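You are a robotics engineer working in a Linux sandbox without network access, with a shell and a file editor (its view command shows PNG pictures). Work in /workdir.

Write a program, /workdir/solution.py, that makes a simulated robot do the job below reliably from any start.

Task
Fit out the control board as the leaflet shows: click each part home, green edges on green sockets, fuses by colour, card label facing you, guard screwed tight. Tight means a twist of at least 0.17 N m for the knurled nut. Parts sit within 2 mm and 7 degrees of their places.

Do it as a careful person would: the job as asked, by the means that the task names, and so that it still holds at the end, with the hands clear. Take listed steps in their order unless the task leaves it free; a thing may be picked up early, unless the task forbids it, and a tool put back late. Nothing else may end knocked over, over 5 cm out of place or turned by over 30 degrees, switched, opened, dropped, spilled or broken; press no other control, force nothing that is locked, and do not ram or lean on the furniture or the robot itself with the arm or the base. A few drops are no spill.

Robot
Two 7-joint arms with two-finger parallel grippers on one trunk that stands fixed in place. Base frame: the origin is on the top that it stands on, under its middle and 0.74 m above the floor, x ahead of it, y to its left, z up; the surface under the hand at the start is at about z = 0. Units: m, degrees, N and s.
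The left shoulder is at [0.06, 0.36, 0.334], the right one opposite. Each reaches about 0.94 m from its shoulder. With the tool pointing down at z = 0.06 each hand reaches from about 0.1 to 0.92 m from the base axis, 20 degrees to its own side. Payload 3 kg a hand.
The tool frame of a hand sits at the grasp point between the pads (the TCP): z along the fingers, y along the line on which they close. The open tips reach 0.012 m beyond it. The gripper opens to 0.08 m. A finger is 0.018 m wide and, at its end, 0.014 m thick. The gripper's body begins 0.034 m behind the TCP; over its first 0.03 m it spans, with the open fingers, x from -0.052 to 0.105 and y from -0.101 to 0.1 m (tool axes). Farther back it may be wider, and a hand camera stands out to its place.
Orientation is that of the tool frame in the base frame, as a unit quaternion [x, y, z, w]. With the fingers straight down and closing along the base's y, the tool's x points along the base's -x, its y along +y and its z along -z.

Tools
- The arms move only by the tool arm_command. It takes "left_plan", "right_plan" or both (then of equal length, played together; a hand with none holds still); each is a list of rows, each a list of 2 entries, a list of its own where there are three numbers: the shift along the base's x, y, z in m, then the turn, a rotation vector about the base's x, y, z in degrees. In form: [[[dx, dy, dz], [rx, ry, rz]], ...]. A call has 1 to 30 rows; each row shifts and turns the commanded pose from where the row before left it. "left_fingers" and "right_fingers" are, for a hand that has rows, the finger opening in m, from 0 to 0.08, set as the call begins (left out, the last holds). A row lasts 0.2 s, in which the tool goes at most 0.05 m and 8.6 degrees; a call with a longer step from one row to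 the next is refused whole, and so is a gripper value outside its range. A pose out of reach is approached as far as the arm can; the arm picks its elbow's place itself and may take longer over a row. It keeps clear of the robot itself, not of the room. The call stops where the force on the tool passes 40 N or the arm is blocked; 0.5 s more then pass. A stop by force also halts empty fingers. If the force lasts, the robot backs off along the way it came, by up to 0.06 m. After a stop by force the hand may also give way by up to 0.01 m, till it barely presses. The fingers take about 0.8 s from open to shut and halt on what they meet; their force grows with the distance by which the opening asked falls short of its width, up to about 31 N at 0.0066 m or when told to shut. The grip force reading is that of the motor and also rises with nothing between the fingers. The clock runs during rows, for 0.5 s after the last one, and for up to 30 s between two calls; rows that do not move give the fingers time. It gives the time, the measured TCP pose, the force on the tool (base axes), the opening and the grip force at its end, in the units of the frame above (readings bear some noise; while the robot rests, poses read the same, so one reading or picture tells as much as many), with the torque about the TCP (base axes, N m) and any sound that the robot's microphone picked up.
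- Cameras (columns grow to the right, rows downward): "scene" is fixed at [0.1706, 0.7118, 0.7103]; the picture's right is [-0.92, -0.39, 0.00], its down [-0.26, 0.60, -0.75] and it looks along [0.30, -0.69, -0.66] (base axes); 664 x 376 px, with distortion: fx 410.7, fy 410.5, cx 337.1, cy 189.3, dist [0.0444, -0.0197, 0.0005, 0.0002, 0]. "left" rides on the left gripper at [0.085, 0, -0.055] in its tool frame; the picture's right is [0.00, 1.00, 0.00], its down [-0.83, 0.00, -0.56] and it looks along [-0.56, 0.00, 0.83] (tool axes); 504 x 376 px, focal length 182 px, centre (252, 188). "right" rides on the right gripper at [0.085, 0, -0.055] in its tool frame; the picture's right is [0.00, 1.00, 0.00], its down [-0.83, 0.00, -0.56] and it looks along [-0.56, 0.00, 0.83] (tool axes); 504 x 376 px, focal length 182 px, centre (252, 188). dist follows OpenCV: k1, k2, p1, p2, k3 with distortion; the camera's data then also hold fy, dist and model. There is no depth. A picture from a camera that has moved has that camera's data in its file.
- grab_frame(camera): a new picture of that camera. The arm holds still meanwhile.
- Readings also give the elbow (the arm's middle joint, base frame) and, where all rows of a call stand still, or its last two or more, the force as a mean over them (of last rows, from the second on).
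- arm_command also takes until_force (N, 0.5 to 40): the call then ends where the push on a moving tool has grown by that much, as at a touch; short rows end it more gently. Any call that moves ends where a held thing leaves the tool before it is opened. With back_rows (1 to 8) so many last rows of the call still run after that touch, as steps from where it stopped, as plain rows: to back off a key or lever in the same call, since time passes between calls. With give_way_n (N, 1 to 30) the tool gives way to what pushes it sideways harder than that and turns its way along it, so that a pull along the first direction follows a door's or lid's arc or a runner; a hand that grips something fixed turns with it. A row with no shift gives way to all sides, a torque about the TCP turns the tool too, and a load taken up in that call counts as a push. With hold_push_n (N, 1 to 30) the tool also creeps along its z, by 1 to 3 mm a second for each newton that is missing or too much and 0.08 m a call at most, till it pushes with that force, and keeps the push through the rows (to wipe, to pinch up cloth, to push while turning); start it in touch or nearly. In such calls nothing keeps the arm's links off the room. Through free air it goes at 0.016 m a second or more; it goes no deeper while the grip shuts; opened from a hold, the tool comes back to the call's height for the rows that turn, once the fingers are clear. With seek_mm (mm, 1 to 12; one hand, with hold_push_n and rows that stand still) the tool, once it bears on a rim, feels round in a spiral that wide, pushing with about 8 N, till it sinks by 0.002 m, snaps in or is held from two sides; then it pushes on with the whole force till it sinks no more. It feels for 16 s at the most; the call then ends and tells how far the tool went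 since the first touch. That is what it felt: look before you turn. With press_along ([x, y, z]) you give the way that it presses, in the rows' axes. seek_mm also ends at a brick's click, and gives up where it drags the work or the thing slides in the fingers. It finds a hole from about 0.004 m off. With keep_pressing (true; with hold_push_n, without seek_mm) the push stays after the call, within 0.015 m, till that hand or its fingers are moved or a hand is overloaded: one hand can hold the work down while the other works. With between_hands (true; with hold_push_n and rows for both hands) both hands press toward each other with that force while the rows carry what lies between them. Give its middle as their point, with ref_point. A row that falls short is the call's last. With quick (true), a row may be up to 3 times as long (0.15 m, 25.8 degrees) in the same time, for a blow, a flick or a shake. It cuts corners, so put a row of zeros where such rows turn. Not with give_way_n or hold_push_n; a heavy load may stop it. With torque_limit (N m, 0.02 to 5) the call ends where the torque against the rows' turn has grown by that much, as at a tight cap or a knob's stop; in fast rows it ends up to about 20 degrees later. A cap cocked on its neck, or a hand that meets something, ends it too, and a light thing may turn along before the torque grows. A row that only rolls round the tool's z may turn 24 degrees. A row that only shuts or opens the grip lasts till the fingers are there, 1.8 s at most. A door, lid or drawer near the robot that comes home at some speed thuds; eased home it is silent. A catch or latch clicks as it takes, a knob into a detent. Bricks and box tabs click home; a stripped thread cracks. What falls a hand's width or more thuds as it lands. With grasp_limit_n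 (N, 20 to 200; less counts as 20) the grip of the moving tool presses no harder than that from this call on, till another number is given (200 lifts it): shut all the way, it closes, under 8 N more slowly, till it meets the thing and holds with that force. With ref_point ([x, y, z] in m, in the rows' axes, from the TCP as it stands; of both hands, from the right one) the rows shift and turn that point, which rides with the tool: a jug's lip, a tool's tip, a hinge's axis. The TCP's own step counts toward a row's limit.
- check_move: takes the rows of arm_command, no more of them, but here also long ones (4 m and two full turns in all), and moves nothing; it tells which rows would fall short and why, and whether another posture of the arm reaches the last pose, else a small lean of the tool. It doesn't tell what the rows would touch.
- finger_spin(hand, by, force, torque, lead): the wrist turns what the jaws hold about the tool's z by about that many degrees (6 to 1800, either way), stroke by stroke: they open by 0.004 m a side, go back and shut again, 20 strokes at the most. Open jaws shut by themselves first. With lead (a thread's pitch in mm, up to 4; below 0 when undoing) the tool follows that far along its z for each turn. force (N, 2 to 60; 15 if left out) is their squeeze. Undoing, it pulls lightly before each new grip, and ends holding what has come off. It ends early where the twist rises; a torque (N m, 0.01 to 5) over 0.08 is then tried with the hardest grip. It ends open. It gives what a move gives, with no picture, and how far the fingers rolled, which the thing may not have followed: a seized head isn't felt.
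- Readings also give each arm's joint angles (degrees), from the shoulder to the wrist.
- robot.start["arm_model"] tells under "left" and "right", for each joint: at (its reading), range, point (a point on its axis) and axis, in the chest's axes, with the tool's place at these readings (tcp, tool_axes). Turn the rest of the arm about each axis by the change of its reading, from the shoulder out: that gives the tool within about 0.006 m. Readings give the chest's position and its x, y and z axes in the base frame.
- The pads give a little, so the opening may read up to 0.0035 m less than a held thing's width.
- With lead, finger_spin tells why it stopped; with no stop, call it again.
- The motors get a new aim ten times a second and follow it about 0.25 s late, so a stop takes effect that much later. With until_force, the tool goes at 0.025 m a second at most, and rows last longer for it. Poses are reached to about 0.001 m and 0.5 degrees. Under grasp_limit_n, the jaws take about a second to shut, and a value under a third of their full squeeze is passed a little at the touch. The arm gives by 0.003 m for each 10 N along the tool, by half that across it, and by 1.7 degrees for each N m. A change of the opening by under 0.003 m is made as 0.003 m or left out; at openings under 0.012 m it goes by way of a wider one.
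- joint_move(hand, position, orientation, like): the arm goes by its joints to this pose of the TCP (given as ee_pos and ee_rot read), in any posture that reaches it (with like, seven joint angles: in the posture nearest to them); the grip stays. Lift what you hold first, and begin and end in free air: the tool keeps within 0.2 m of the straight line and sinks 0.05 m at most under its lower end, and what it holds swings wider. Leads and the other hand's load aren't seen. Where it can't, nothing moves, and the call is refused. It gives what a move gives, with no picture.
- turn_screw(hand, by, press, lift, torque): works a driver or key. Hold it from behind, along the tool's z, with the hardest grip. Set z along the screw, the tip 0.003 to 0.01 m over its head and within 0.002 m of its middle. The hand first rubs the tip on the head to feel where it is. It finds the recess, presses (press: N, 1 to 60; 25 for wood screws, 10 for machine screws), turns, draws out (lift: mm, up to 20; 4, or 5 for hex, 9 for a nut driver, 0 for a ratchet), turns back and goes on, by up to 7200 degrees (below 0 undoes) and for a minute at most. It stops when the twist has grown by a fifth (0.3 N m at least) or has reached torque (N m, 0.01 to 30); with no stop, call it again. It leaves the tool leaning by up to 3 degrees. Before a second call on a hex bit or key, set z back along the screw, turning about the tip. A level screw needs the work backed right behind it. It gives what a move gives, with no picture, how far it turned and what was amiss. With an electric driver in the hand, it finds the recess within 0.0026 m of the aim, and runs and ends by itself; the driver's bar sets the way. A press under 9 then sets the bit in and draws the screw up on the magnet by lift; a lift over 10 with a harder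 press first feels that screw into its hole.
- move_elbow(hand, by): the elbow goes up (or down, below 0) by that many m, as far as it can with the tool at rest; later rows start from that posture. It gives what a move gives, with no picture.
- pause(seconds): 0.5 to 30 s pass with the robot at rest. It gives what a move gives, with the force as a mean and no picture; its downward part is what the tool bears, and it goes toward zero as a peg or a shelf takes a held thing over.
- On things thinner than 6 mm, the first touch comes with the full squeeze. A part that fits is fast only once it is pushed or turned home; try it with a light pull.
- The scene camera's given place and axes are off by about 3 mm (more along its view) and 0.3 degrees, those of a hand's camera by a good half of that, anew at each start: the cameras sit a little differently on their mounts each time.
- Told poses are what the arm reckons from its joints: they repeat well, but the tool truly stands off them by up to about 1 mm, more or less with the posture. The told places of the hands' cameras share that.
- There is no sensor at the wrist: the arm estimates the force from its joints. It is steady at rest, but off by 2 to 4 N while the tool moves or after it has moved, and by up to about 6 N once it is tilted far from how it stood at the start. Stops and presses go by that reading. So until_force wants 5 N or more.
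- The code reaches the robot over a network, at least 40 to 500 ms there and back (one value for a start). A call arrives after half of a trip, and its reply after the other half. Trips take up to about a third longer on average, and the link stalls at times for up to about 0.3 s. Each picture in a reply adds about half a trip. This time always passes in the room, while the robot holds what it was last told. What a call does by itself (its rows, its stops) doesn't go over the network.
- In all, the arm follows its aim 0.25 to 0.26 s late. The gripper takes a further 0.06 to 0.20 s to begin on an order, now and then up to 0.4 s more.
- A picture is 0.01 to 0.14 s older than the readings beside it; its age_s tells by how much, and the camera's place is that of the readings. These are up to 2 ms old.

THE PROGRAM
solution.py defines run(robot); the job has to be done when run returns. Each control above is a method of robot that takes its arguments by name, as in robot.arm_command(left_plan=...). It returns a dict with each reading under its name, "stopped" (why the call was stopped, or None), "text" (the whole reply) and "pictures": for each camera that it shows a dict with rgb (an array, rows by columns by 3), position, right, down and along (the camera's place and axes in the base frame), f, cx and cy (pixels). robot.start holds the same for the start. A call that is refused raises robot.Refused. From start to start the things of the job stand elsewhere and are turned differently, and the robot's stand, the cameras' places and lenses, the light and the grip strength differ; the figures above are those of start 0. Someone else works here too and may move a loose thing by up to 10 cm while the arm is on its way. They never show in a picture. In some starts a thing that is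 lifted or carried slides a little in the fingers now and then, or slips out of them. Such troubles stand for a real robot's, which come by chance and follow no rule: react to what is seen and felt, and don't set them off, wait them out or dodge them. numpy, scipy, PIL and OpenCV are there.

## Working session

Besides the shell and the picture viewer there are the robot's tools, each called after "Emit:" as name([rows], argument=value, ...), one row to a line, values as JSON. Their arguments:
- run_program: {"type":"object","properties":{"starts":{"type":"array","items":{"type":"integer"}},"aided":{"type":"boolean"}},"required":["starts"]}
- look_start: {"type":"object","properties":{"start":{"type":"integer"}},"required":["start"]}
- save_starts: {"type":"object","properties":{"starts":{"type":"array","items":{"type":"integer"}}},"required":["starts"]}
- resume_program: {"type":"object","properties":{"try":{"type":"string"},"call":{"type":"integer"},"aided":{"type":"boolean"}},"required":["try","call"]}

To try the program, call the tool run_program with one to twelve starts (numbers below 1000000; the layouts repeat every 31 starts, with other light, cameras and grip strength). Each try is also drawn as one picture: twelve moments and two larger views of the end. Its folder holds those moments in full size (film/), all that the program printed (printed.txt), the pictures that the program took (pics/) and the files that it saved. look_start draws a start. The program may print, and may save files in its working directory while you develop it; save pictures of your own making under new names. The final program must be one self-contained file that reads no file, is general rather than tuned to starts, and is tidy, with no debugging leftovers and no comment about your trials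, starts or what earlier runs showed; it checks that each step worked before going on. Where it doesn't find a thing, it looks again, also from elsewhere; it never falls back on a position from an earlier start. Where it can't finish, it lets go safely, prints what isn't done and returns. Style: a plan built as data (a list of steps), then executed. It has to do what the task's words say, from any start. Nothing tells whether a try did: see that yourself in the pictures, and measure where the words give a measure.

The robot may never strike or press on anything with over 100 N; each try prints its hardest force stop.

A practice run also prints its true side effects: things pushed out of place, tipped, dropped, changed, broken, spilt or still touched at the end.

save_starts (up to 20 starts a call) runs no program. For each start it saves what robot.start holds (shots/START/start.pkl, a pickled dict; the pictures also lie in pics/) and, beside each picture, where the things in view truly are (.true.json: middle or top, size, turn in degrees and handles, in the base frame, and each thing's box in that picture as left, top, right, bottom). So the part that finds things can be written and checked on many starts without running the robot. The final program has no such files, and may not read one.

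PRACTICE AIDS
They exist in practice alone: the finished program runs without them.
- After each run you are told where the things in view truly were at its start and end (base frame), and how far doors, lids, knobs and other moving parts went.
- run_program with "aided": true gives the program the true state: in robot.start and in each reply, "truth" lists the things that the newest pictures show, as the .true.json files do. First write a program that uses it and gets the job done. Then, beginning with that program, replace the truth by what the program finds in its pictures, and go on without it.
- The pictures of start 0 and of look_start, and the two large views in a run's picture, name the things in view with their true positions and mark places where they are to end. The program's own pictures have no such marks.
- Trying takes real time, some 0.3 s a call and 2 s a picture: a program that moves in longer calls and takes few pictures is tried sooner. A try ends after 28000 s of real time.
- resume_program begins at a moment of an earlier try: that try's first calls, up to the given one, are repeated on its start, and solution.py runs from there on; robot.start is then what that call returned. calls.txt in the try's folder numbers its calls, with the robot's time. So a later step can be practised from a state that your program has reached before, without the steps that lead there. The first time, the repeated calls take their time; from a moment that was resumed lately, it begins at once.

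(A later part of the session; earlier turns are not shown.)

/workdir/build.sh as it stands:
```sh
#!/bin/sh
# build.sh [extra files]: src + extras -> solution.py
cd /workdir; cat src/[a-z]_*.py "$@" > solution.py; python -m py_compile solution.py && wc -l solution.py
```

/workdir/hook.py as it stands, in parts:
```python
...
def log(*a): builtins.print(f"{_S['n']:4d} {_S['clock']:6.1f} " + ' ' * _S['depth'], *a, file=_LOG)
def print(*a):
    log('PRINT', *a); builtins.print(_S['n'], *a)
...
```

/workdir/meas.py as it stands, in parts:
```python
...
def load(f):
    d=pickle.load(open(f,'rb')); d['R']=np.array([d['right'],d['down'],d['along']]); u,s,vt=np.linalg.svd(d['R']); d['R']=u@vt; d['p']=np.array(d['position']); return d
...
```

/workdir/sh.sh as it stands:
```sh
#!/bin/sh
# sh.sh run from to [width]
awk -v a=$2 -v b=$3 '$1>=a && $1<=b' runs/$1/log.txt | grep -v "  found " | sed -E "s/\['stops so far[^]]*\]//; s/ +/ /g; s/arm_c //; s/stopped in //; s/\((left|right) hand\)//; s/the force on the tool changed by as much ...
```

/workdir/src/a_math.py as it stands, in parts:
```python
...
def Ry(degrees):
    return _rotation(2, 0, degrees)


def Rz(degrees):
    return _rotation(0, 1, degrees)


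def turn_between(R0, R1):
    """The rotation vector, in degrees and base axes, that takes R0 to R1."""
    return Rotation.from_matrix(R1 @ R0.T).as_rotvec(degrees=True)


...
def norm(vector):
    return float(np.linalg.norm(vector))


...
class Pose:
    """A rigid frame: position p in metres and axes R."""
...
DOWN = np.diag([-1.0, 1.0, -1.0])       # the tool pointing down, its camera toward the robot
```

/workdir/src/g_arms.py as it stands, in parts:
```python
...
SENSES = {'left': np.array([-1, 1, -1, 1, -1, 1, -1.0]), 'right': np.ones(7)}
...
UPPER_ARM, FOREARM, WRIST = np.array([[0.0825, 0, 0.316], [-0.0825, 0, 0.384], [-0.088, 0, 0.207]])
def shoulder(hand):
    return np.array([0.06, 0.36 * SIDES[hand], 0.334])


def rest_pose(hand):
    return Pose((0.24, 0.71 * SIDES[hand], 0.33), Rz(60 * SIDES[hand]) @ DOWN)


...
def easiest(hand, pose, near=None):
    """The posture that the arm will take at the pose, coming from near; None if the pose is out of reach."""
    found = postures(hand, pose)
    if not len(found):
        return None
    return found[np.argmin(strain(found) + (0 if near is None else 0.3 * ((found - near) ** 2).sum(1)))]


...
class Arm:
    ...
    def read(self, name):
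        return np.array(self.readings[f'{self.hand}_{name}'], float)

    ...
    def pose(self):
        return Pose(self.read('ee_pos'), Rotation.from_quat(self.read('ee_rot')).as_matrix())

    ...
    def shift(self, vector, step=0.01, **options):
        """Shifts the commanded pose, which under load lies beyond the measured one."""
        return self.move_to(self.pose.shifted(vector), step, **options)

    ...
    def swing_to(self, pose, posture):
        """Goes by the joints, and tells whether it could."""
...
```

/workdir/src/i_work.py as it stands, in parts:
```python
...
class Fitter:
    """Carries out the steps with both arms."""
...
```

```bash
cd /workdir && cat > weird.py <<'EOF'
import sys,re,glob
for f in sorted(glob.glob(f'runs/{sys.argv[1]}/log.txt')):
  last={}; seen=set()
  for l in open(f):
    m=re.match(r'\s*(\d+)\s+\S+\s+\. ([lr]) (\S+) .*-> (\[.*?\]y\S+ l\S+).* q ((?:-?\d+ ){7})',l)
    if not m: continue
    q=list(map(int,m[5].split())); w=abs(q[0])>115 or abs(q[2])>115 or abs(q[4])>120
    if w and m[2] in last and not last[m[2]][0]:
        key=re.sub(r'\d\.\d','',m[4])
        if key not in seen: print(f.split('start')[1][:-8],m[1],m[2],m[3][:3],re.sub(r'\.\d','',last[m[2]][1]),last[m[2]][2],'=>',re.sub(r'\.\d','',m[4]),m[5])
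        seen.add(key)
    last[m[2]]=(w,m[4],m[5])
EOF
python weird.py '025_*'; ./sh.sh 025_start40 114 135 210 | grep -v TRUTH;  ./sh.sh 025_start36 236 247 210 | grep -v TRUTH
```

```text
31 132 r arm [439 -303 161]y90 l45,-0 -105 50 86 158 -12 33 -94  => [240 -709 330]y-60 l-0,-0 -158 78 119 140 -60 99 47 
31 198 l joi [239 710 360]y60 l-0,-0 -53 -29 -9 143 -5 66 1  => [359 300 400]y119 l-13,-7 -108 83 137 152 -42 88 -187 
33 125 l arm [240 709 329]y60 l-0,0 -1 -47 -54 143 -37 74 29  => [531 -19 236]y-68 l-39,-0 139 -44 -104 129 -21 21 -26 
33 189 l arm [240 709 329]y60 l-0,-0 21 -77 -61 140 -59 97 46  => [531 -18 236]y-68 l-39,0 134 -83 -91 123 -74 48 4 
33 221 l arm [239 709 328]y60 l-0,0 18 -72 -61 141 -56 93 44  => [522 -104 320]y-76 l-41,1 146 -76 -86 114 -66 47 0 
33 253 l arm [240 709 328]y60 l-0,0 17 -71 -61 141 -56 92 44  => [530 -16 236]y-67 l-39,-0 133 -81 -92 124 -72 45 4 
36 232 l joi [239 709 360]y60 l0,-0 -56 -29 -6 143 -3 66 -0  => [360 300 400]y-121 l-17,10 -98 83 129 142 -35 99 -64 
40 118 l arm [321 402 18]y126 l-12,-9 -7 15 5 162 112 12 11  => [313 414 91]y125 l-12,-9 -97 28 86 159 130 -19 -21 
42 86 l arm [240 709 329]y60 l-0,-0 -5 -44 -51 144 -35 71 26  => [531 -18 320]y-67 l-39,-1 131 -29 -93 127 6 28 -41 
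42 118 l arm [240 709 329]y60 l-0,-0 21 -77 -61 140 -59 97 47  => [532 -18 320]y-68 l-38,-0 134 -79 -82 121 -66 54 4 
42 150 l arm [239 709 330]y60 l0,0 22 -79 -60 140 -60 99 47  => [532 -19 321]y-68 l-39,0 134 -82 -81 121 -67 56 4 
42 182 l arm [239 710 329]y60 l0,0 21 -77 -61 140 -59 97 46  => [532 -19 320]y-68 l-38,0 134 -79 -82 121 -65 55 4 
45 504 l arm [439 -176 160]y-90 l-45,-0 -7 51 54 120 -52 -0 -13  => [362 620 327]y32 l-9,-0 -151 52 119 139 -36 79 23 
45 567 l joi [360 300 399]y-108 l-19,6 50 -58 -38 148 -12 80 -79  => [360 300 400]y-168 l-4,20 -100 64 129 136 -26 104 -117 
45 597 l arm [259 200 136]y0 l-0,34 -78 51 92 160 -36 67 59  => [240 709 329]y60 l0,0 -160 76 119 140 -59 97 46 
45 649 l arm [259 200 136]y0 l-0,34 -78 51 92 160 -36 67 59  => [241 709 331]y60 l0,0 -159 76 119 140 -59 97 47 
45 701 l arm [259 199 137]y0 l-0,34 -78 50 93 160 -35 67 59  => [240 710 329]y60 l-0,-0 -160 76 119 140 -59 97 46 
45 753 l arm [259 200 136]y-0 l-0,34 -78 51 92 160 -36 67 59  => [240 710 330]y60 l0,-0 -159 76 119 140 -59 97 46 
47 215 l joi [360 299 400]y-141 l30,-37 53 -63 -12 165 -60 81 -82  => [360 299 400]y-141 l19,-23 -97 75 147 156 -61 104 -76 
47 231 l arm [73 164 73]y-67 l44,19 1 26 68 160 -19 62 27  => [73 163 360]y-67 l44,19 -47 50 132 147 -4 112 43 
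47 246 l arm [299 150 176]y0 l-0,34 -71 33 99 151 -13 65 47  => [309 420 176]y-0 l0,34 -118 43 105 155 -38 85 25 
47 289 l arm [259 200 136]y-0 l0,34 -77 54 92 160 -38 69 62  => [240 710 330]y60 l-0,0 -158 79 119 140 -60 99 47 
47 341 l arm [259 199 136]y0 l-0,35 -77 53 92 160 -37 69 61  => [240 710 329]y60 l0,-0 -159 78 119 140 -60 98 47 
47 393 l arm [259 200 136]y-0 l-0,34 -77 52 92 160 -37 68 60  => [240 710 330]y60 l-0,-0 -159 78 119 140 -59 98 47 
60 224 r arm [392 -58 321]y156 l8,-8 1 -28 40 146 25 47 -133  => [183 90 73]y-137 l10,-11 -69 -20 151 150 17 1 -156 
60 283 r arm [259 -200 136]y0 l-0,34 -78 46 94 161 -32 64 56  => [239 -710 329]y-60 l0,-0 -156 82 119 140 -62 102 49 
60 305 r arm [440 -303 160]y90 l45,-0 -108 82 80 154 -55 50 -64  => [240 -710 330]y-60 l0,-0 -159 78 119 140 -59 98 47 
60 407 r arm [240 -709 330]y-60 l-0,-0 5 -54 -57 143 -44 78 34  => [523 103 322]y-87 l41,0 154 -26 -108 119 15 26 113 
60 506 l arm [440 -59 100]y-111 l-0,-0 66 25 -18 124 14 33 -73  => [446 -217 130]y83 l-87,-0 25 43 23 111 124 57 6 
60 566 r arm [240 -709 330]y-60 l-0,-0 6 -56 -57 143 -45 80 35  => [543 71 322]y-87 l39,-0 149 -26 -107 119 12 29 112 
60 656 l arm [404 -91 104]y-156 l-19,4 -12 44 57 128 -50 24 -77  => [239 709 330]y60 l0,-0 -159 78 119 140 -59 98 47 
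60 683 l arm [258 199 136]y-0 l-0,34 -77 52 92 160 -37 68 60  => [240 710 330]y60 l0,-0 -159 77 119 140 -59 97 46 
61 123 l joi [342 60 360]y-90 l-0,-0 56 -26 -9 140 -4 65 -40  => [360 300 400]y175 l-1,-15 -97 87 141 153 -55 100 -122 
61 271 r arm [557 -302 324]y122 l5,2 -97 25 108 126 -20 64 -100  => [239 -709 329]y-60 l-0,-0 -161 74 119 141 -57 95 45 
61 308 r arm [299 -150 177]y0 l-0,34 -68 44 96 150 -23 69 56  => [309 -419 177]y-0 l0,34 -116 51 102 154 -42 90 30 
61 323 r arm [259 -200 136]y-0 l-0,34 -78 45 95 161 -31 64 55  => [239 -709 329]y-60 l0,-0 -157 81 120 140 -61 101 48 
114 . pic left
114 look_again = driver[318.4 407.9 8.9]h126 up[ 0.97 0. -0.26] s0.88
115 . l 3 -> [317.8 407.6 42.3]y126 l-12,-9 F [0.6, -0.5, 0.5] op 0.0322 0.0 q -8 8 6 166 102 12 23 
115 reach_in left [322.1 402.7 18.1]y126 l-12,-9 driver[318.4 407.9 8.9]h126 up[ 0.97 0. -0.26] s0.88
116 . l 13 force=6 -> [321.8 402.6 18.2]y126 l-12,-9 F [1.1, -2.0, 0.9] op 0.0322 0.0 q -7 15 5 162 112 12 11 
117 . l 1 fingers=0.0 -> [321.8 402.7 18.2]y126 l-12,-9 F [1.2, -2.0, 0.9] op 0.02 24.7 q -7 15 5 162 112 12 11 
118 . l 8 -> [313.0 414.7 91.9]y125 l-12,-9 F [0.4, -0.8, 0.9] op 0.02 25.0 q -97 28 86 159 130 -19 -21 
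118 take = True
118 pass_on left Way(468 left driver[318.8 409.0 9.2]h126 up[ 0.97 0. -0.26] s0.85 w20.4 meet [440.0 258.7 111.3]y90 l-135,0 aside None)
118 travel left [440.0 261.4 118.8]y-90 l-45,0
119 . check ['left hand would fall short: row 13, 14, 15, 16 (row 13: joint 6, 7 at its end (1 is at the shoulder); short by 0.02 m and 11.0 degrees; another posture of the arm reaches the last pose)']
120 . check ['left hand would fall short: row 13, 14, 15, 16 (row 13: joint 6, 7 at its end (1 is at the shoulder); short by 0.026 m and 15.0 degrees; another posture of the arm reaches the last pose)']
121 . check ['left hand would fall short: row 12, 13, 14, 15, 16 (row 12: joint 5, 6, 7 at its end (1 is at the shoulder); short by 0.014 m and 14.0 degrees; another posture of the arm reaches the last pose)']
122 . check ['left hand would fall short: row 7, 8, 9, 10, 11, 12, 13, 14, 15, 16 (row 7: joint 5, 6 at its end (1 is at the shoulder); short by 0.011 m and 7.0 degrees; another posture of the arm reaches the l
122 unwind left [440.0 261.4 118.8]y-90 l-45,0
123 . l 9 -> [312.6 414.2 187.7]y126 l-12,-9 F [0.8, -1.2, 1.4] op 0.02 25.0 q -129 25 114 153 164 -33 -55 
124 REFUSED joint_move it found no way there; nothing moved
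124 unwind = False
124 PRINT driver Z: the left hand does not get to [0.44 0.26 0.12]
124 recover
124 put_down left [409.5 -55.2 10.5]y156 l-31,-68
124 travel left [428.3 -63.8 91.6]y-24 l6,14
125 . check ['left hand would fall short: row 8, 9, 10, 11, 12, 13, 14, 15, 16, 17, 18, 19, 20, 21, 22, 23, 24, 25 (row 8: joint 5, 6 at its end (1 is at the shoulder); short by 0.024 m and 7.0 degrees; another
126 . check ['left hand would fall short: row 7, 8, 9, 10, 11, 12, 13, 14, 15, 16, 17, 18, 19, 20, 21, 22, 23, 24, 25, 26 (row 7: joint 5, 6 at its end (1 is at the shoulder); short by 0.024 m and 8.0 degrees; 
127 . check ['left hand would fall short: row 10, 11, 12, 13, 14, 15, 16, 17, 18, 19, 20, 21, 22, 23, 24, 25, 26 (row 10: joint 5, 6 at its end (1 is at the shoulder); short by 0.01 m and 4.0 degrees; another p
128 . check ['left hand would fall short: row 12, 13, 14, 15, 16, 17, 18, 19, 20, 21, 22, 23, 24, 25 (row 12: joint 5, 6 at its end (1 is at the shoulder); short by 0.023 m and 7.0 degrees; another posture of t
128 unwind left [428.3 -63.8 91.6]y-24 l6,14
129 . l 6 -> [312.9 414.4 188.8]y125 l-12,-9 F [0.7, -0.6, 1.8] op 0.02 25.4 q -130 25 115 153 163 -33 -55 
130 REFUSED joint_move it found no way there; nothing moved
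130 unwind = False
130 PRINT the left hand does not get to [ 0.43 -0.06 0.09]
130 survey .
130 travel left [439.4 420.0 286.7]y0 l0,34 0.0800
131 . check ['left hand would fall short: row 2, 3, 4, 5, 6, 7, 8, 9, 10, 11, 12, 13, 14, 15, 16, 17, 18, 19 (row 2: joint 5, 6 at its end (1 is at the shoulder); short by 0.022 m and 6.0 degrees; another postu
132 . check ['left hand would fall short: row 2, 3, 4, 5, 6, 7, 8, 9, 10, 11, 12, 13, 14, 15, 16, 17, 18, 19 (row 2: joint 5, 6 at its end (1 is at the shoulder); short by 0.022 m and 6.0 degrees; another postu
133 . check ['left hand would fall short: row 1, 2, 3, 4, 5, 6, 7, 8, 9, 10, 11, 12, 13, 14, 15, 16, 17 (row 1: joint 5, 6 at its end (1 is at the shoulder); short by 0.008 m and 4.0 degrees; another posture of
134 . check ['left hand would fall short: row 1, 2, 3, 4, 5, 6, 7, 8, 9, 10, 11, 12, 13, 14, 15, 16, 17 (row 1: joint 5, 6 at its end (1 is at the shoulder); short by 0.008 m and 4.0 degrees; another posture of
134 unwind left [439.4 420.0 286.7]y0 l0,34
135 . l 6 -> [313.1 413.7 190.3]y125 l-12,-9 F [0.2, -0.2, 1.9] op 0.02 25.4 q -130 25 116 153 163 -33 -55 
236 . l 3 -> [57.5 89.8 37.5]y-121 l-17,10 F [0.1, -0.6, 0.6] op 0.0327 0.1 q -39 -12 140 165 134 20 -151 
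236 reach_in left [53.9 81.6 14.3]y-121 l-17,10 driver[52.7 79.6 7.6]h-121 up[ 0.97 0. -0.26] s0.57
237 . l 14 force=6 -> [54.8 82.6 15.2]y-121 l-17,10 F [0.0, -0.6, 0.5] op 0.0327 0.1 q -39 -20 142 163 136 25 -150 row 14 : TOUCH
238 . l 1 -> [55.1 82.6 16.3]y-121 l-17,10 F [-0.2, -0.2, -0.3] op 0.0327 0.1 q -39 -20 141 163 136 25 -150 
239 . l 1 fingers=0.0 -> [55.0 82.5 16.2]y-121 l-17,10 F [0.0, -0.1, -0.5] op 0.0199 35.8 q -39 -20 142 163 136 25 -150 
240 . l 8 -> [65.7 100.6 88.5]y-121 l-17,10 F [0.4, -0.9, -1.1] op 0.0199 36.0 q -37 7 134 169 126 4 -150 
240 take = True
240 put_down left [199.8 8.5 10.5]y-91 l75,-1
240 travel left [199.6 -2.9 87.5]y89 l20,-0
241 . check ['left hand would fall short: row 10, 11, 12, 13, 14, 15, 16, 17, 18, 19, 20, 21, 22, 23, 24, 25, 26, 27 (row 10: joint 6, 7 at its end (1 is at the shoulder); short by 0.004 m and 7.0 degrees; anot
241 unwind left [199.6 -2.9 87.5]y89 l20,-0
242 . l 10 -> [65.4 100.5 238.1]y-122 l-17,11 F [0.1, 0.1, -0.3] op 0.0199 36.3 q -54 32 143 157 164 -33 -198 
243 REFUSED joint_move it found no way there; nothing moved
243 unwind = False
243 PRINT driver Y: the left hand does not get to [ 0.2 -0. 0.09]
243 recover
243 put_down left [205.5 -70.1 10.5]y-61 l66,36
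243 travel left [211.0 -80.1 87.5]y119 l18,10
243 unwind left [211.0 -80.1 87.5]y119 l18,10
244 . l 5 -> [64.6 99.8 239.1]y-122 l-17,11 F [0.6, -0.7, -1.3] op 0.0199 35.5 q -54 32 143 157 164 -33 -198 
245 REFUSED joint_move it found no way there; nothing moved
245 unwind = False
245 PRINT the left hand does not get to [ 0.21 -0.08 0.09]
245 survey .
245 travel left [439.4 420.0 286.7]y0 l0,34 0.0800
246 . check ['left hand would fall short: row 2, 3, 4, 5, 6, 7, 8, 9, 10, 11, 12, 13, 14, 15, 16, 17, 18 (row 2: joint 5, 6 at its end (1 is at the shoulder); short by 0.028 m and 6.0 degrees; another posture o
247 . check ['left hand would fall short: row 2, 3, 4, 5, 6, 7, 8, 9, 10, 11, 12, 13, 14, 15, 16, 17, 18 (row 2: joint 5, 6 at its end (1 is at the shoulder); short by 0.028 m and 6.0 degrees; another posture o
```

```bash
cd /workdir && cat > tmp/probe.py <<'EOF'


def fk(hand, q):
    q = q * SENSES[hand]
    R3 = Rz(q[0]) @ Ry(q[1]) @ Rz(q[2]); R4 = R3 @ Ry(q[3]); R6 = R4 @ Rz(q[4]) @ Ry(q[5])
    return Pose(shoulder(hand) + R3 @ UPPER_ARM + R4 @ FOREARM + R6 @ WRIST, R6 @ Rz(q[6]))


def run(robot):
    import time
    np.set_printoptions(precision=1, suppress=True, linewidth=200)
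    f = Fitter(robot); L, R = f.arms['left'], f.arms['right']; out = open('log.txt', 'w')
    for arm in f.arms.values():
        arm.shift((-0.03, 0, max(0.34 - arm.pose.p[2], 0)), 0.03)
    def go(A, goal, seg):
        q0, q1 = A.read('joint angles'), easiest(A.hand, goal); n = int(abs(q1 - q0).max() // seg) + 1
        for s in np.arange(1, n + 1) / n:
            q = q0 + s * (q1 - q0); P = fk(A.hand, q); t = A.readings['clock']; w = time.time(); qa = A.read('joint angles')
            ok = A.swing_to(P, q)
            print(A.hand[0], ok, (P.p * 1e3), 'dq %.0f' % abs(q - qa).max(), 'dt %.1f' % (A.readings['clock'] - t), 'w %.1f' % (time.time() - w), 'qerr %.1f' % abs(A.read('joint angles') - q).max(),
                  'perr %.1f %.1f' % (norm(A.pose.p - P.p) * 1e3, norm(turn_between(A.pose.R, P.R))), A.readings['stopped'], file=out)
    go(L, rest_pose('left'), 200)
    print(L.readings['text'][:1500], file=out)
    go(R, Pose((0.36, -0.3, 0.25), DOWN), 200)
    go(R, Pose((0.36, -0.3, 0.06), DOWN), 200)
    go(R, Pose((0.36, -0.3, 0.03), DOWN), 200)
    go(R, Pose((0.40, -0.3, 0.12), Rz(170) @ DOWN), 45)
    go(R, Pose((0.40, -0.3, 0.12), Rz(-90) @ DOWN), 400)
    go(R, Pose((0.44, -0.26, 0.119), Rz(90) @ Ry(-45) @ DOWN), 45)
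    go(L, Pose((0.40, 0.1, 0.25), Rz(-90) @ DOWN), 400)
    go(L, Pose((0.44, -0.208, 0.161), Rz(-90) @ Ry(45) @ DOWN), 45)
    go(L, Pose((0.40, 0.1, 0.25), Rz(-90) @ DOWN), 400)
    go(L, Pose((0.343, 0.09, 0.07), Rz(-90) @ DOWN), 400)
    go(L, Pose((0.343, 0.09, 0.075), Rz(90) @ DOWN), 400)
EOF
./build.sh tmp/probe.py
```

```text
1865 solution.py
```

Emit:
run_program(starts=[0])

```text
start 0: the program crashed; ended at 43 s after 20 calls; force stops 0; side effects: none; picture: runs/026_start0/film.png
truly, at the start (base frame, m): driver guard middle [0.534, -0.148, 0.005], turned 5.0 degrees; stepper driver middle [0.401, 0.289, 0.008], turned -91.0 degrees; stepper driver middle [0.383, 0.353, 0.008], turned 113.0 degrees; stepper driver middle [0.43, 0.171, 0.008], turned 175.0 degrees; stepper driver middle [0.236, 0.237, 0.008], turned -89.0 degrees; stepper driver middle [0.323, 0.319, 0.008], turned 119.0 degrees; fuse middle [0.355, -0.09, 0.002], turned -111.0 degrees; fuse middle [0.307, -0.068, 0.002], turned -103.0 degrees; wireless module middle [0.442, 0.042, 0.007], turned 81.0 degrees; knurled nut middle [0.344, -0.144, 0.007], turned -158.0 degrees; knurled nut middle [0.417, -0.061, 0.007], turned 137.0 degrees; leaflet middle [0.607, 0.19, 0.133], turned -99.0 degrees; slot rack middle [0.237, -0.12, 0.009], turned -80.0 degrees
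truly, at the end (base frame, m): driver guard middle [0.534, -0.148, 0.005], turned 5.0 degrees; stepper driver middle [0.401, 0.289, 0.008], turned -91.0 degrees; stepper driver middle [0.383, 0.353, 0.008], turned 113.0 degrees; stepper driver middle [0.43, 0.171, 0.008], turned 175.0 degrees; stepper driver middle [0.236, 0.237, 0.008], turned -89.0 degrees; stepper driver middle [0.323, 0.319, 0.008], turned 119.0 degrees; fuse middle [0.355, -0.09, 0.002], turned -111.0 degrees; fuse middle [0.307, -0.068, 0.002], turned -103.0 degrees; wireless module middle [0.442, 0.042, 0.007], turned 81.0 degrees; memory card middle [0.246, -0.169, 0.021], turned -80.0 degrees; knurled nut middle [0.344, -0.144, 0.007], turned -158.0 degrees; knurled nut middle [0.417, -0.061, 0.007], turned 137.0 degrees; slot rack middle [0.237, -0.12, 0.009], turned -80.0 degrees; leaflet middle [0.607, 0.19, 0.133], turned -99.0 degrees
Traceback (most recent call last):
  File "solution.py", line 1862, in run
    go(L, Pose((0.44, -0.208, 0.161), Rz(-90) @ Ry(45) @ DOWN), 45)
    ~~^^^^^^^^^^^^^^^^^^^^^^^^^^^^^^^^^^^^^^^^^^^^^^^^^^^^^^^^^^^^^
  File "solution.py", line 1847, in go
    q0, q1 = A.read('joint angles'), easiest(A.hand, goal); n = int(abs(q1 - q0).max() // seg) + 1
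                                                                        ~~~^~~~
TypeError: unsupported operand type(s) for -: 'NoneType' and 'float'
```

```bash
cd /workdir && grep -v "^\(left\|right\|chest\|clock\)" runs/026_start0/log.txt | cut -c1-200
```

```text
l True [240. 710. 330.] dq 58 dt 2.7 w 1.1 qerr 1.3 perr 0.7 0.1 None
r True [ 360. -300.  250.] dq 38 dt 1.8 w 1.0 qerr 2.1 perr 0.9 0.1 None
r False [ 360. -300.   60.] dq 103 dt 0.0 w 0.1 qerr 103.0 perr 189.2 0.1 None
r True [ 360. -300.   30.] dq 111 dt 3.7 w 1.6 qerr 3.4 perr 0.7 0.3 None
r True [ 367.9 -312.1   35.3] dq 38 dt 1.8 w 1.0 qerr 2.0 perr 0.7 0.0 None
r True [ 377.4 -321.2   46.6] dq 37 dt 1.7 w 0.8 qerr 1.2 perr 0.1 0.3 None
r True [ 386.6 -325.2   62.4] dq 37 dt 1.8 w 0.8 qerr 1.2 perr 0.5 0.2 None
r True [ 394.  -323.1   80.9] dq 38 dt 1.8 w 0.9 qerr 2.4 perr 0.6 0.1 None
r True [ 398.7 -314.7  100.5] dq 38 dt 1.8 w 0.7 qerr 9.0 perr 0.6 0.2 None
r True [ 400. -300.  120.] dq 38 dt 1.8 w 0.7 qerr 2.4 perr 0.6 0.3 None
r True [ 400. -300.  120.] dq 256 dt 6.8 w 2.9 qerr 2.8 perr 0.2 0.3 None
r True [ 399.3 -303.8  114.7] dq 41 dt 1.9 w 0.9 qerr 4.4 perr 0.3 0.2 None
r True [ 398.6 -301.5  110.2] dq 41 dt 1.8 w 0.8 qerr 6.0 perr 0.4 0.2 None
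r True [ 400.8 -294.2  107.9] dq 41 dt 1.9 w 0.8 qerr 6.0 perr 0.6 0.3 None
r True [ 407.7 -283.4  108.4] dq 41 dt 1.8 w 0.9 qerr 4.6 perr 0.3 0.2 None
r True [ 420.5 -271.3  112.1] dq 41 dt 1.9 w 0.7 qerr 2.5 perr 0.6 0.2 None
r True [ 440. -260.  119.] dq 41 dt 1.8 w 0.8 qerr 0.3 perr 0.3 0.2 None
l True [400. 100. 250.] dq 84 dt 3.3 w 1.6 qerr 0.8 perr 0.7 0.3 None
```

```bash
cd /workdir && ./sh.sh 025_start47 0 16 230; python - <<'EOF'
import pickle,glob,numpy as np
o=[]
for f in glob.glob('/workdir/shots/*/start.pkl'):
    d=pickle.load(open(f,'rb')); o.append(np.r_[d['left_ee_pos'],d['right_ee_pos']])
o=np.array(o); print(len(o),o.min(0),o.max(0))
EOF
```

```text
1 . l 3 -> [552.6 -113.6 339.8]y0 l0,-0 F [1.9, 1.0, -1.0] op 0.08 0.0 q 42 24 3 84 -1 72 45 []
2 . r 1 -> [405.9 -451.8 366.2]y0 l0,-0 F [0.6, -0.7, 0.2] op 0.08 0.1 q -14 -36 -1 148 -1 68 -14 []
2 carry_out driver E1 .
2 survey .
2 travel left [439.4 420.0 286.7]y0 l0,34 0.0800
4 . l 20 fingers=0.08 -> [648.7 30.7 334.7]y-1 l-0,10 F [2.5, -0.3, 1.2] op 0.08 0.1 q 28 29 0 76 5 84 26 row 8 : the arm was blocked (hand on something outside) ['the left wrist leant on something, up to 30 N', ]
4 PRINT driver E1: the left arm was stopped on its way
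4 recover
4 travel left [240.0 710.0 330.0]y60 l0,-0
6 . l 27 -> [648.8 31.6 335.0]y-1 l-0,10 F [2.5, 0.2, 0.7] op 0.08 0.0 q 28 29 0 76 5 84 26 row 3 : the arm was blocked (hand on something outside) ['the left wrist leant on something, up to 27 N', ]
6 PRINT the left arm was stopped on its way
6 travel right [240.0 -710.0 330.0]y-60 l0,-0
8 . r 10 -> [239.3 -709.9 330.1]y-60 l0,-0 F [2.1, 0.0, -0.5] op 0.08 0.1 q -42 -29 -19 146 -10 62 6 ['the left wrist leant on something, up to 6 N', ]
8 survey .
8 travel left [439.4 420.0 286.7]y0 l0,34 0.0800
10 . l 14 fingers=0.08 -> [643.5 61.6 332.1]y-1 l-0,11 F [3.0, -1.0, 1.7] op 0.08 0.0 q 26 26 -0 80 5 84 23 row 4 : the arm was blocked ['the left wrist leant on something, up to 48 N', 'hardest press of base, trunk or arm so far:
10 PRINT driver E1: the left arm was stopped on its way
10 recover
10 travel left [240.0 710.0 330.0]y60 l0,-0
12 . l 26 -> [630.2 73.8 333.0]y-1 l0,11 F [4.2, 1.7, 0.0] op 0.08 0.0 q 25 23 -0 86 5 82 23 row 3 : the arm was blocked ['the left wrist leant on something, up to 63 N', 'hardest press of base, trunk or arm so far: 45 N']
12 PRINT the left arm was stopped on its way
12 survey .
12 travel left [439.4 420.0 286.7]y0 l0,34 0.0800
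14 . l 13 fingers=0.08 -> [439.1 420.5 287.2]y0 l-0,34 F [2.9, 2.5, -1.3] op 0.08 0.0 q 6 -4 -13 128 -4 90 -5 ['hardest press of base, trunk or arm so far: 45 N']
15 . pic left
15 travel left [439.4 150.0 286.7]y0 l0,34 0.0800
31 [ 0.48   -0.0922  0.2628  0.3602 -0.5148  0.2762] [ 0.6831  0.4453  0.365   0.6202 -0.0417  0.3718]
```

```bash
cd /workdir && wc -l src/* && cat build.sh && cat src/a_math.py src/c_space.py
```

```text
   95 src/a_math.py
  253 src/b_render.py
   47 src/c_space.py
  210 src/d_models.py
  230 src/e_seeing.py
  112 src/f_table.py
  292 src/g_arms.py
  220 src/h_planning.py
  372 src/i_work.py
 1831 total
#!/bin/sh
# build.sh [extra files]: src + extras -> solution.py
cd /workdir; cat src/[a-z]_*.py "$@" > solution.py; python -m py_compile solution.py && wc -l solution.py
"""Fits out the control board: drivers, fuses, wireless module, memory card, guard and nuts."""
import contextlib
import functools
import itertools
import re
from dataclasses import dataclass, field, replace

import cv2
import numpy as np
from scipy.spatial.transform import Rotation

MM = 0.001


# ---------------------------------------------------------------- frames

def _rotation(i, j, degrees):
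    a = np.radians(np.asarray(degrees, float))
    R = np.zeros(a.shape + (3, 3))
    R[..., 3 - i - j, 3 - i - j] = 1
    R[..., i, i] = R[..., j, j] = np.cos(a)
    R[..., j, i] = np.sin(a)
    R[..., i, j] = -np.sin(a)
    return R


def Rx(degrees):
    return _rotation(1, 2, degrees)


def Ry(degrees):
    return _rotation(2, 0, degrees)


def Rz(degrees):
    return _rotation(0, 1, degrees)


def turn_between(R0, R1):
    """The rotation vector, in degrees and base axes, that takes R0 to R1."""
    return Rotation.from_matrix(R1 @ R0.T).as_rotvec(degrees=True)


def turn_by(vector):
    return Rotation.from_rotvec(vector, degrees=True).as_matrix()


def heading(R):
    """The direction of the first axis, seen from above."""
    return np.degrees(np.arctan2(R[1, 0], R[0, 0]))


def norm(vector):
    return float(np.linalg.norm(vector))


def unit(vector):
    return vector / (norm(vector) + 1e-12)


class Pose:
    """A rigid frame: position p in metres and axes R."""

    def __init__(self, p=(0, 0, 0), R=np.eye(3)):
        self.p = np.array(p, float)
        self.R = np.array(R, float)

    def __matmul__(self, other):
        if isinstance(other, Pose):
            return Pose(self.p + self.R @ other.p, self.R @ other.R)
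        return np.asarray(other) @ self.R.T + self.p

    def inverse(self):
        return Pose(-self.R.T @ self.p, self.R.T)

    def shifted(self, shift):
        return Pose(self.p + shift, self.R)

    def raised(self, by):
        return self.shifted((0, 0, by))

    def backed(self, by):
        return self.shifted(-by * self.R[:, 2])

    def turned(self, R):
        return Pose(self.p, R @ self.R)


def at(x, y, z, R=np.eye(3)):
    """A pose whose position is given in millimetres."""
    return Pose(np.array([x, y, z]) * MM, R)


X, Y, Z = UPRIGHT = np.eye(3)
DOWN = np.diag([-1.0, 1.0, -1.0])       # the tool pointing down, its camera toward the robot


# ---------------------------------------------------------------- clearances

@dataclass
class Block:
    """A box, swollen round its z by radius: one without length and breadth is a cylinder."""
    pose: Pose
    half: np.ndarray
    radius: float = 0.0


def block(x, y, long_x, long_y, z0, z1, radius=0):
    return Block(at(x, y, (z0 + z1) / 2), np.array([long_x, long_y, z1 - z0]) * MM / 2, radius * MM)


def placed(blocks, pose):
    return [Block(pose @ b.pose, b.half, b.radius) for b in blocks]


def balls_in(blocks):
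    """Balls (x, y, z, radius) that fill the blocks."""
    balls = []
    for b in blocks:
        radius = np.clip(b.half.min() / 2, min(b.half.min(), 2.5 * MM), 16 * MM)
        lines = [np.linspace(-h, h, 1 + int(np.ceil(2 * h / max(1.5 * radius, 5 * MM)))) for h in b.half - radius]
        balls += [[*(b.pose @ np.array(point)), radius] for point in itertools.product(*lines)]
    return np.array(balls)


def carried(balls, poses):
    """The balls as they stand at each of the poses."""
    return np.array([np.c_[pose @ balls[:, :3], balls[:, 3]] for pose in poses])


def clearances(sets, blocks, far=0.03):
    """For each set of balls, its least distance from the blocks, up to far."""
    gaps = np.full(len(sets), far)
    low, high = (sets[..., :3] - sets[..., 3:]).min(1) - far, (sets[..., :3] + sets[..., 3:]).max(1) + far
    for b in blocks:
        reach = abs(b.pose.R) @ b.half + b.radius
        near = ((b.pose.p + reach > low) & (b.pose.p - reach < high)).all(1)
        if near.any():
            beyond = np.maximum(abs((sets[near, :, :3] - b.pose.p) @ b.pose.R) - b.half, 0)
            aside = np.maximum(np.hypot(beyond[..., 0], beyond[..., 1]) - b.radius, 0)
            gaps[near] = np.minimum(gaps[near], (np.hypot(aside, beyond[..., 2]) - sets[near, :, 3]).min(1))
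    return gaps
```

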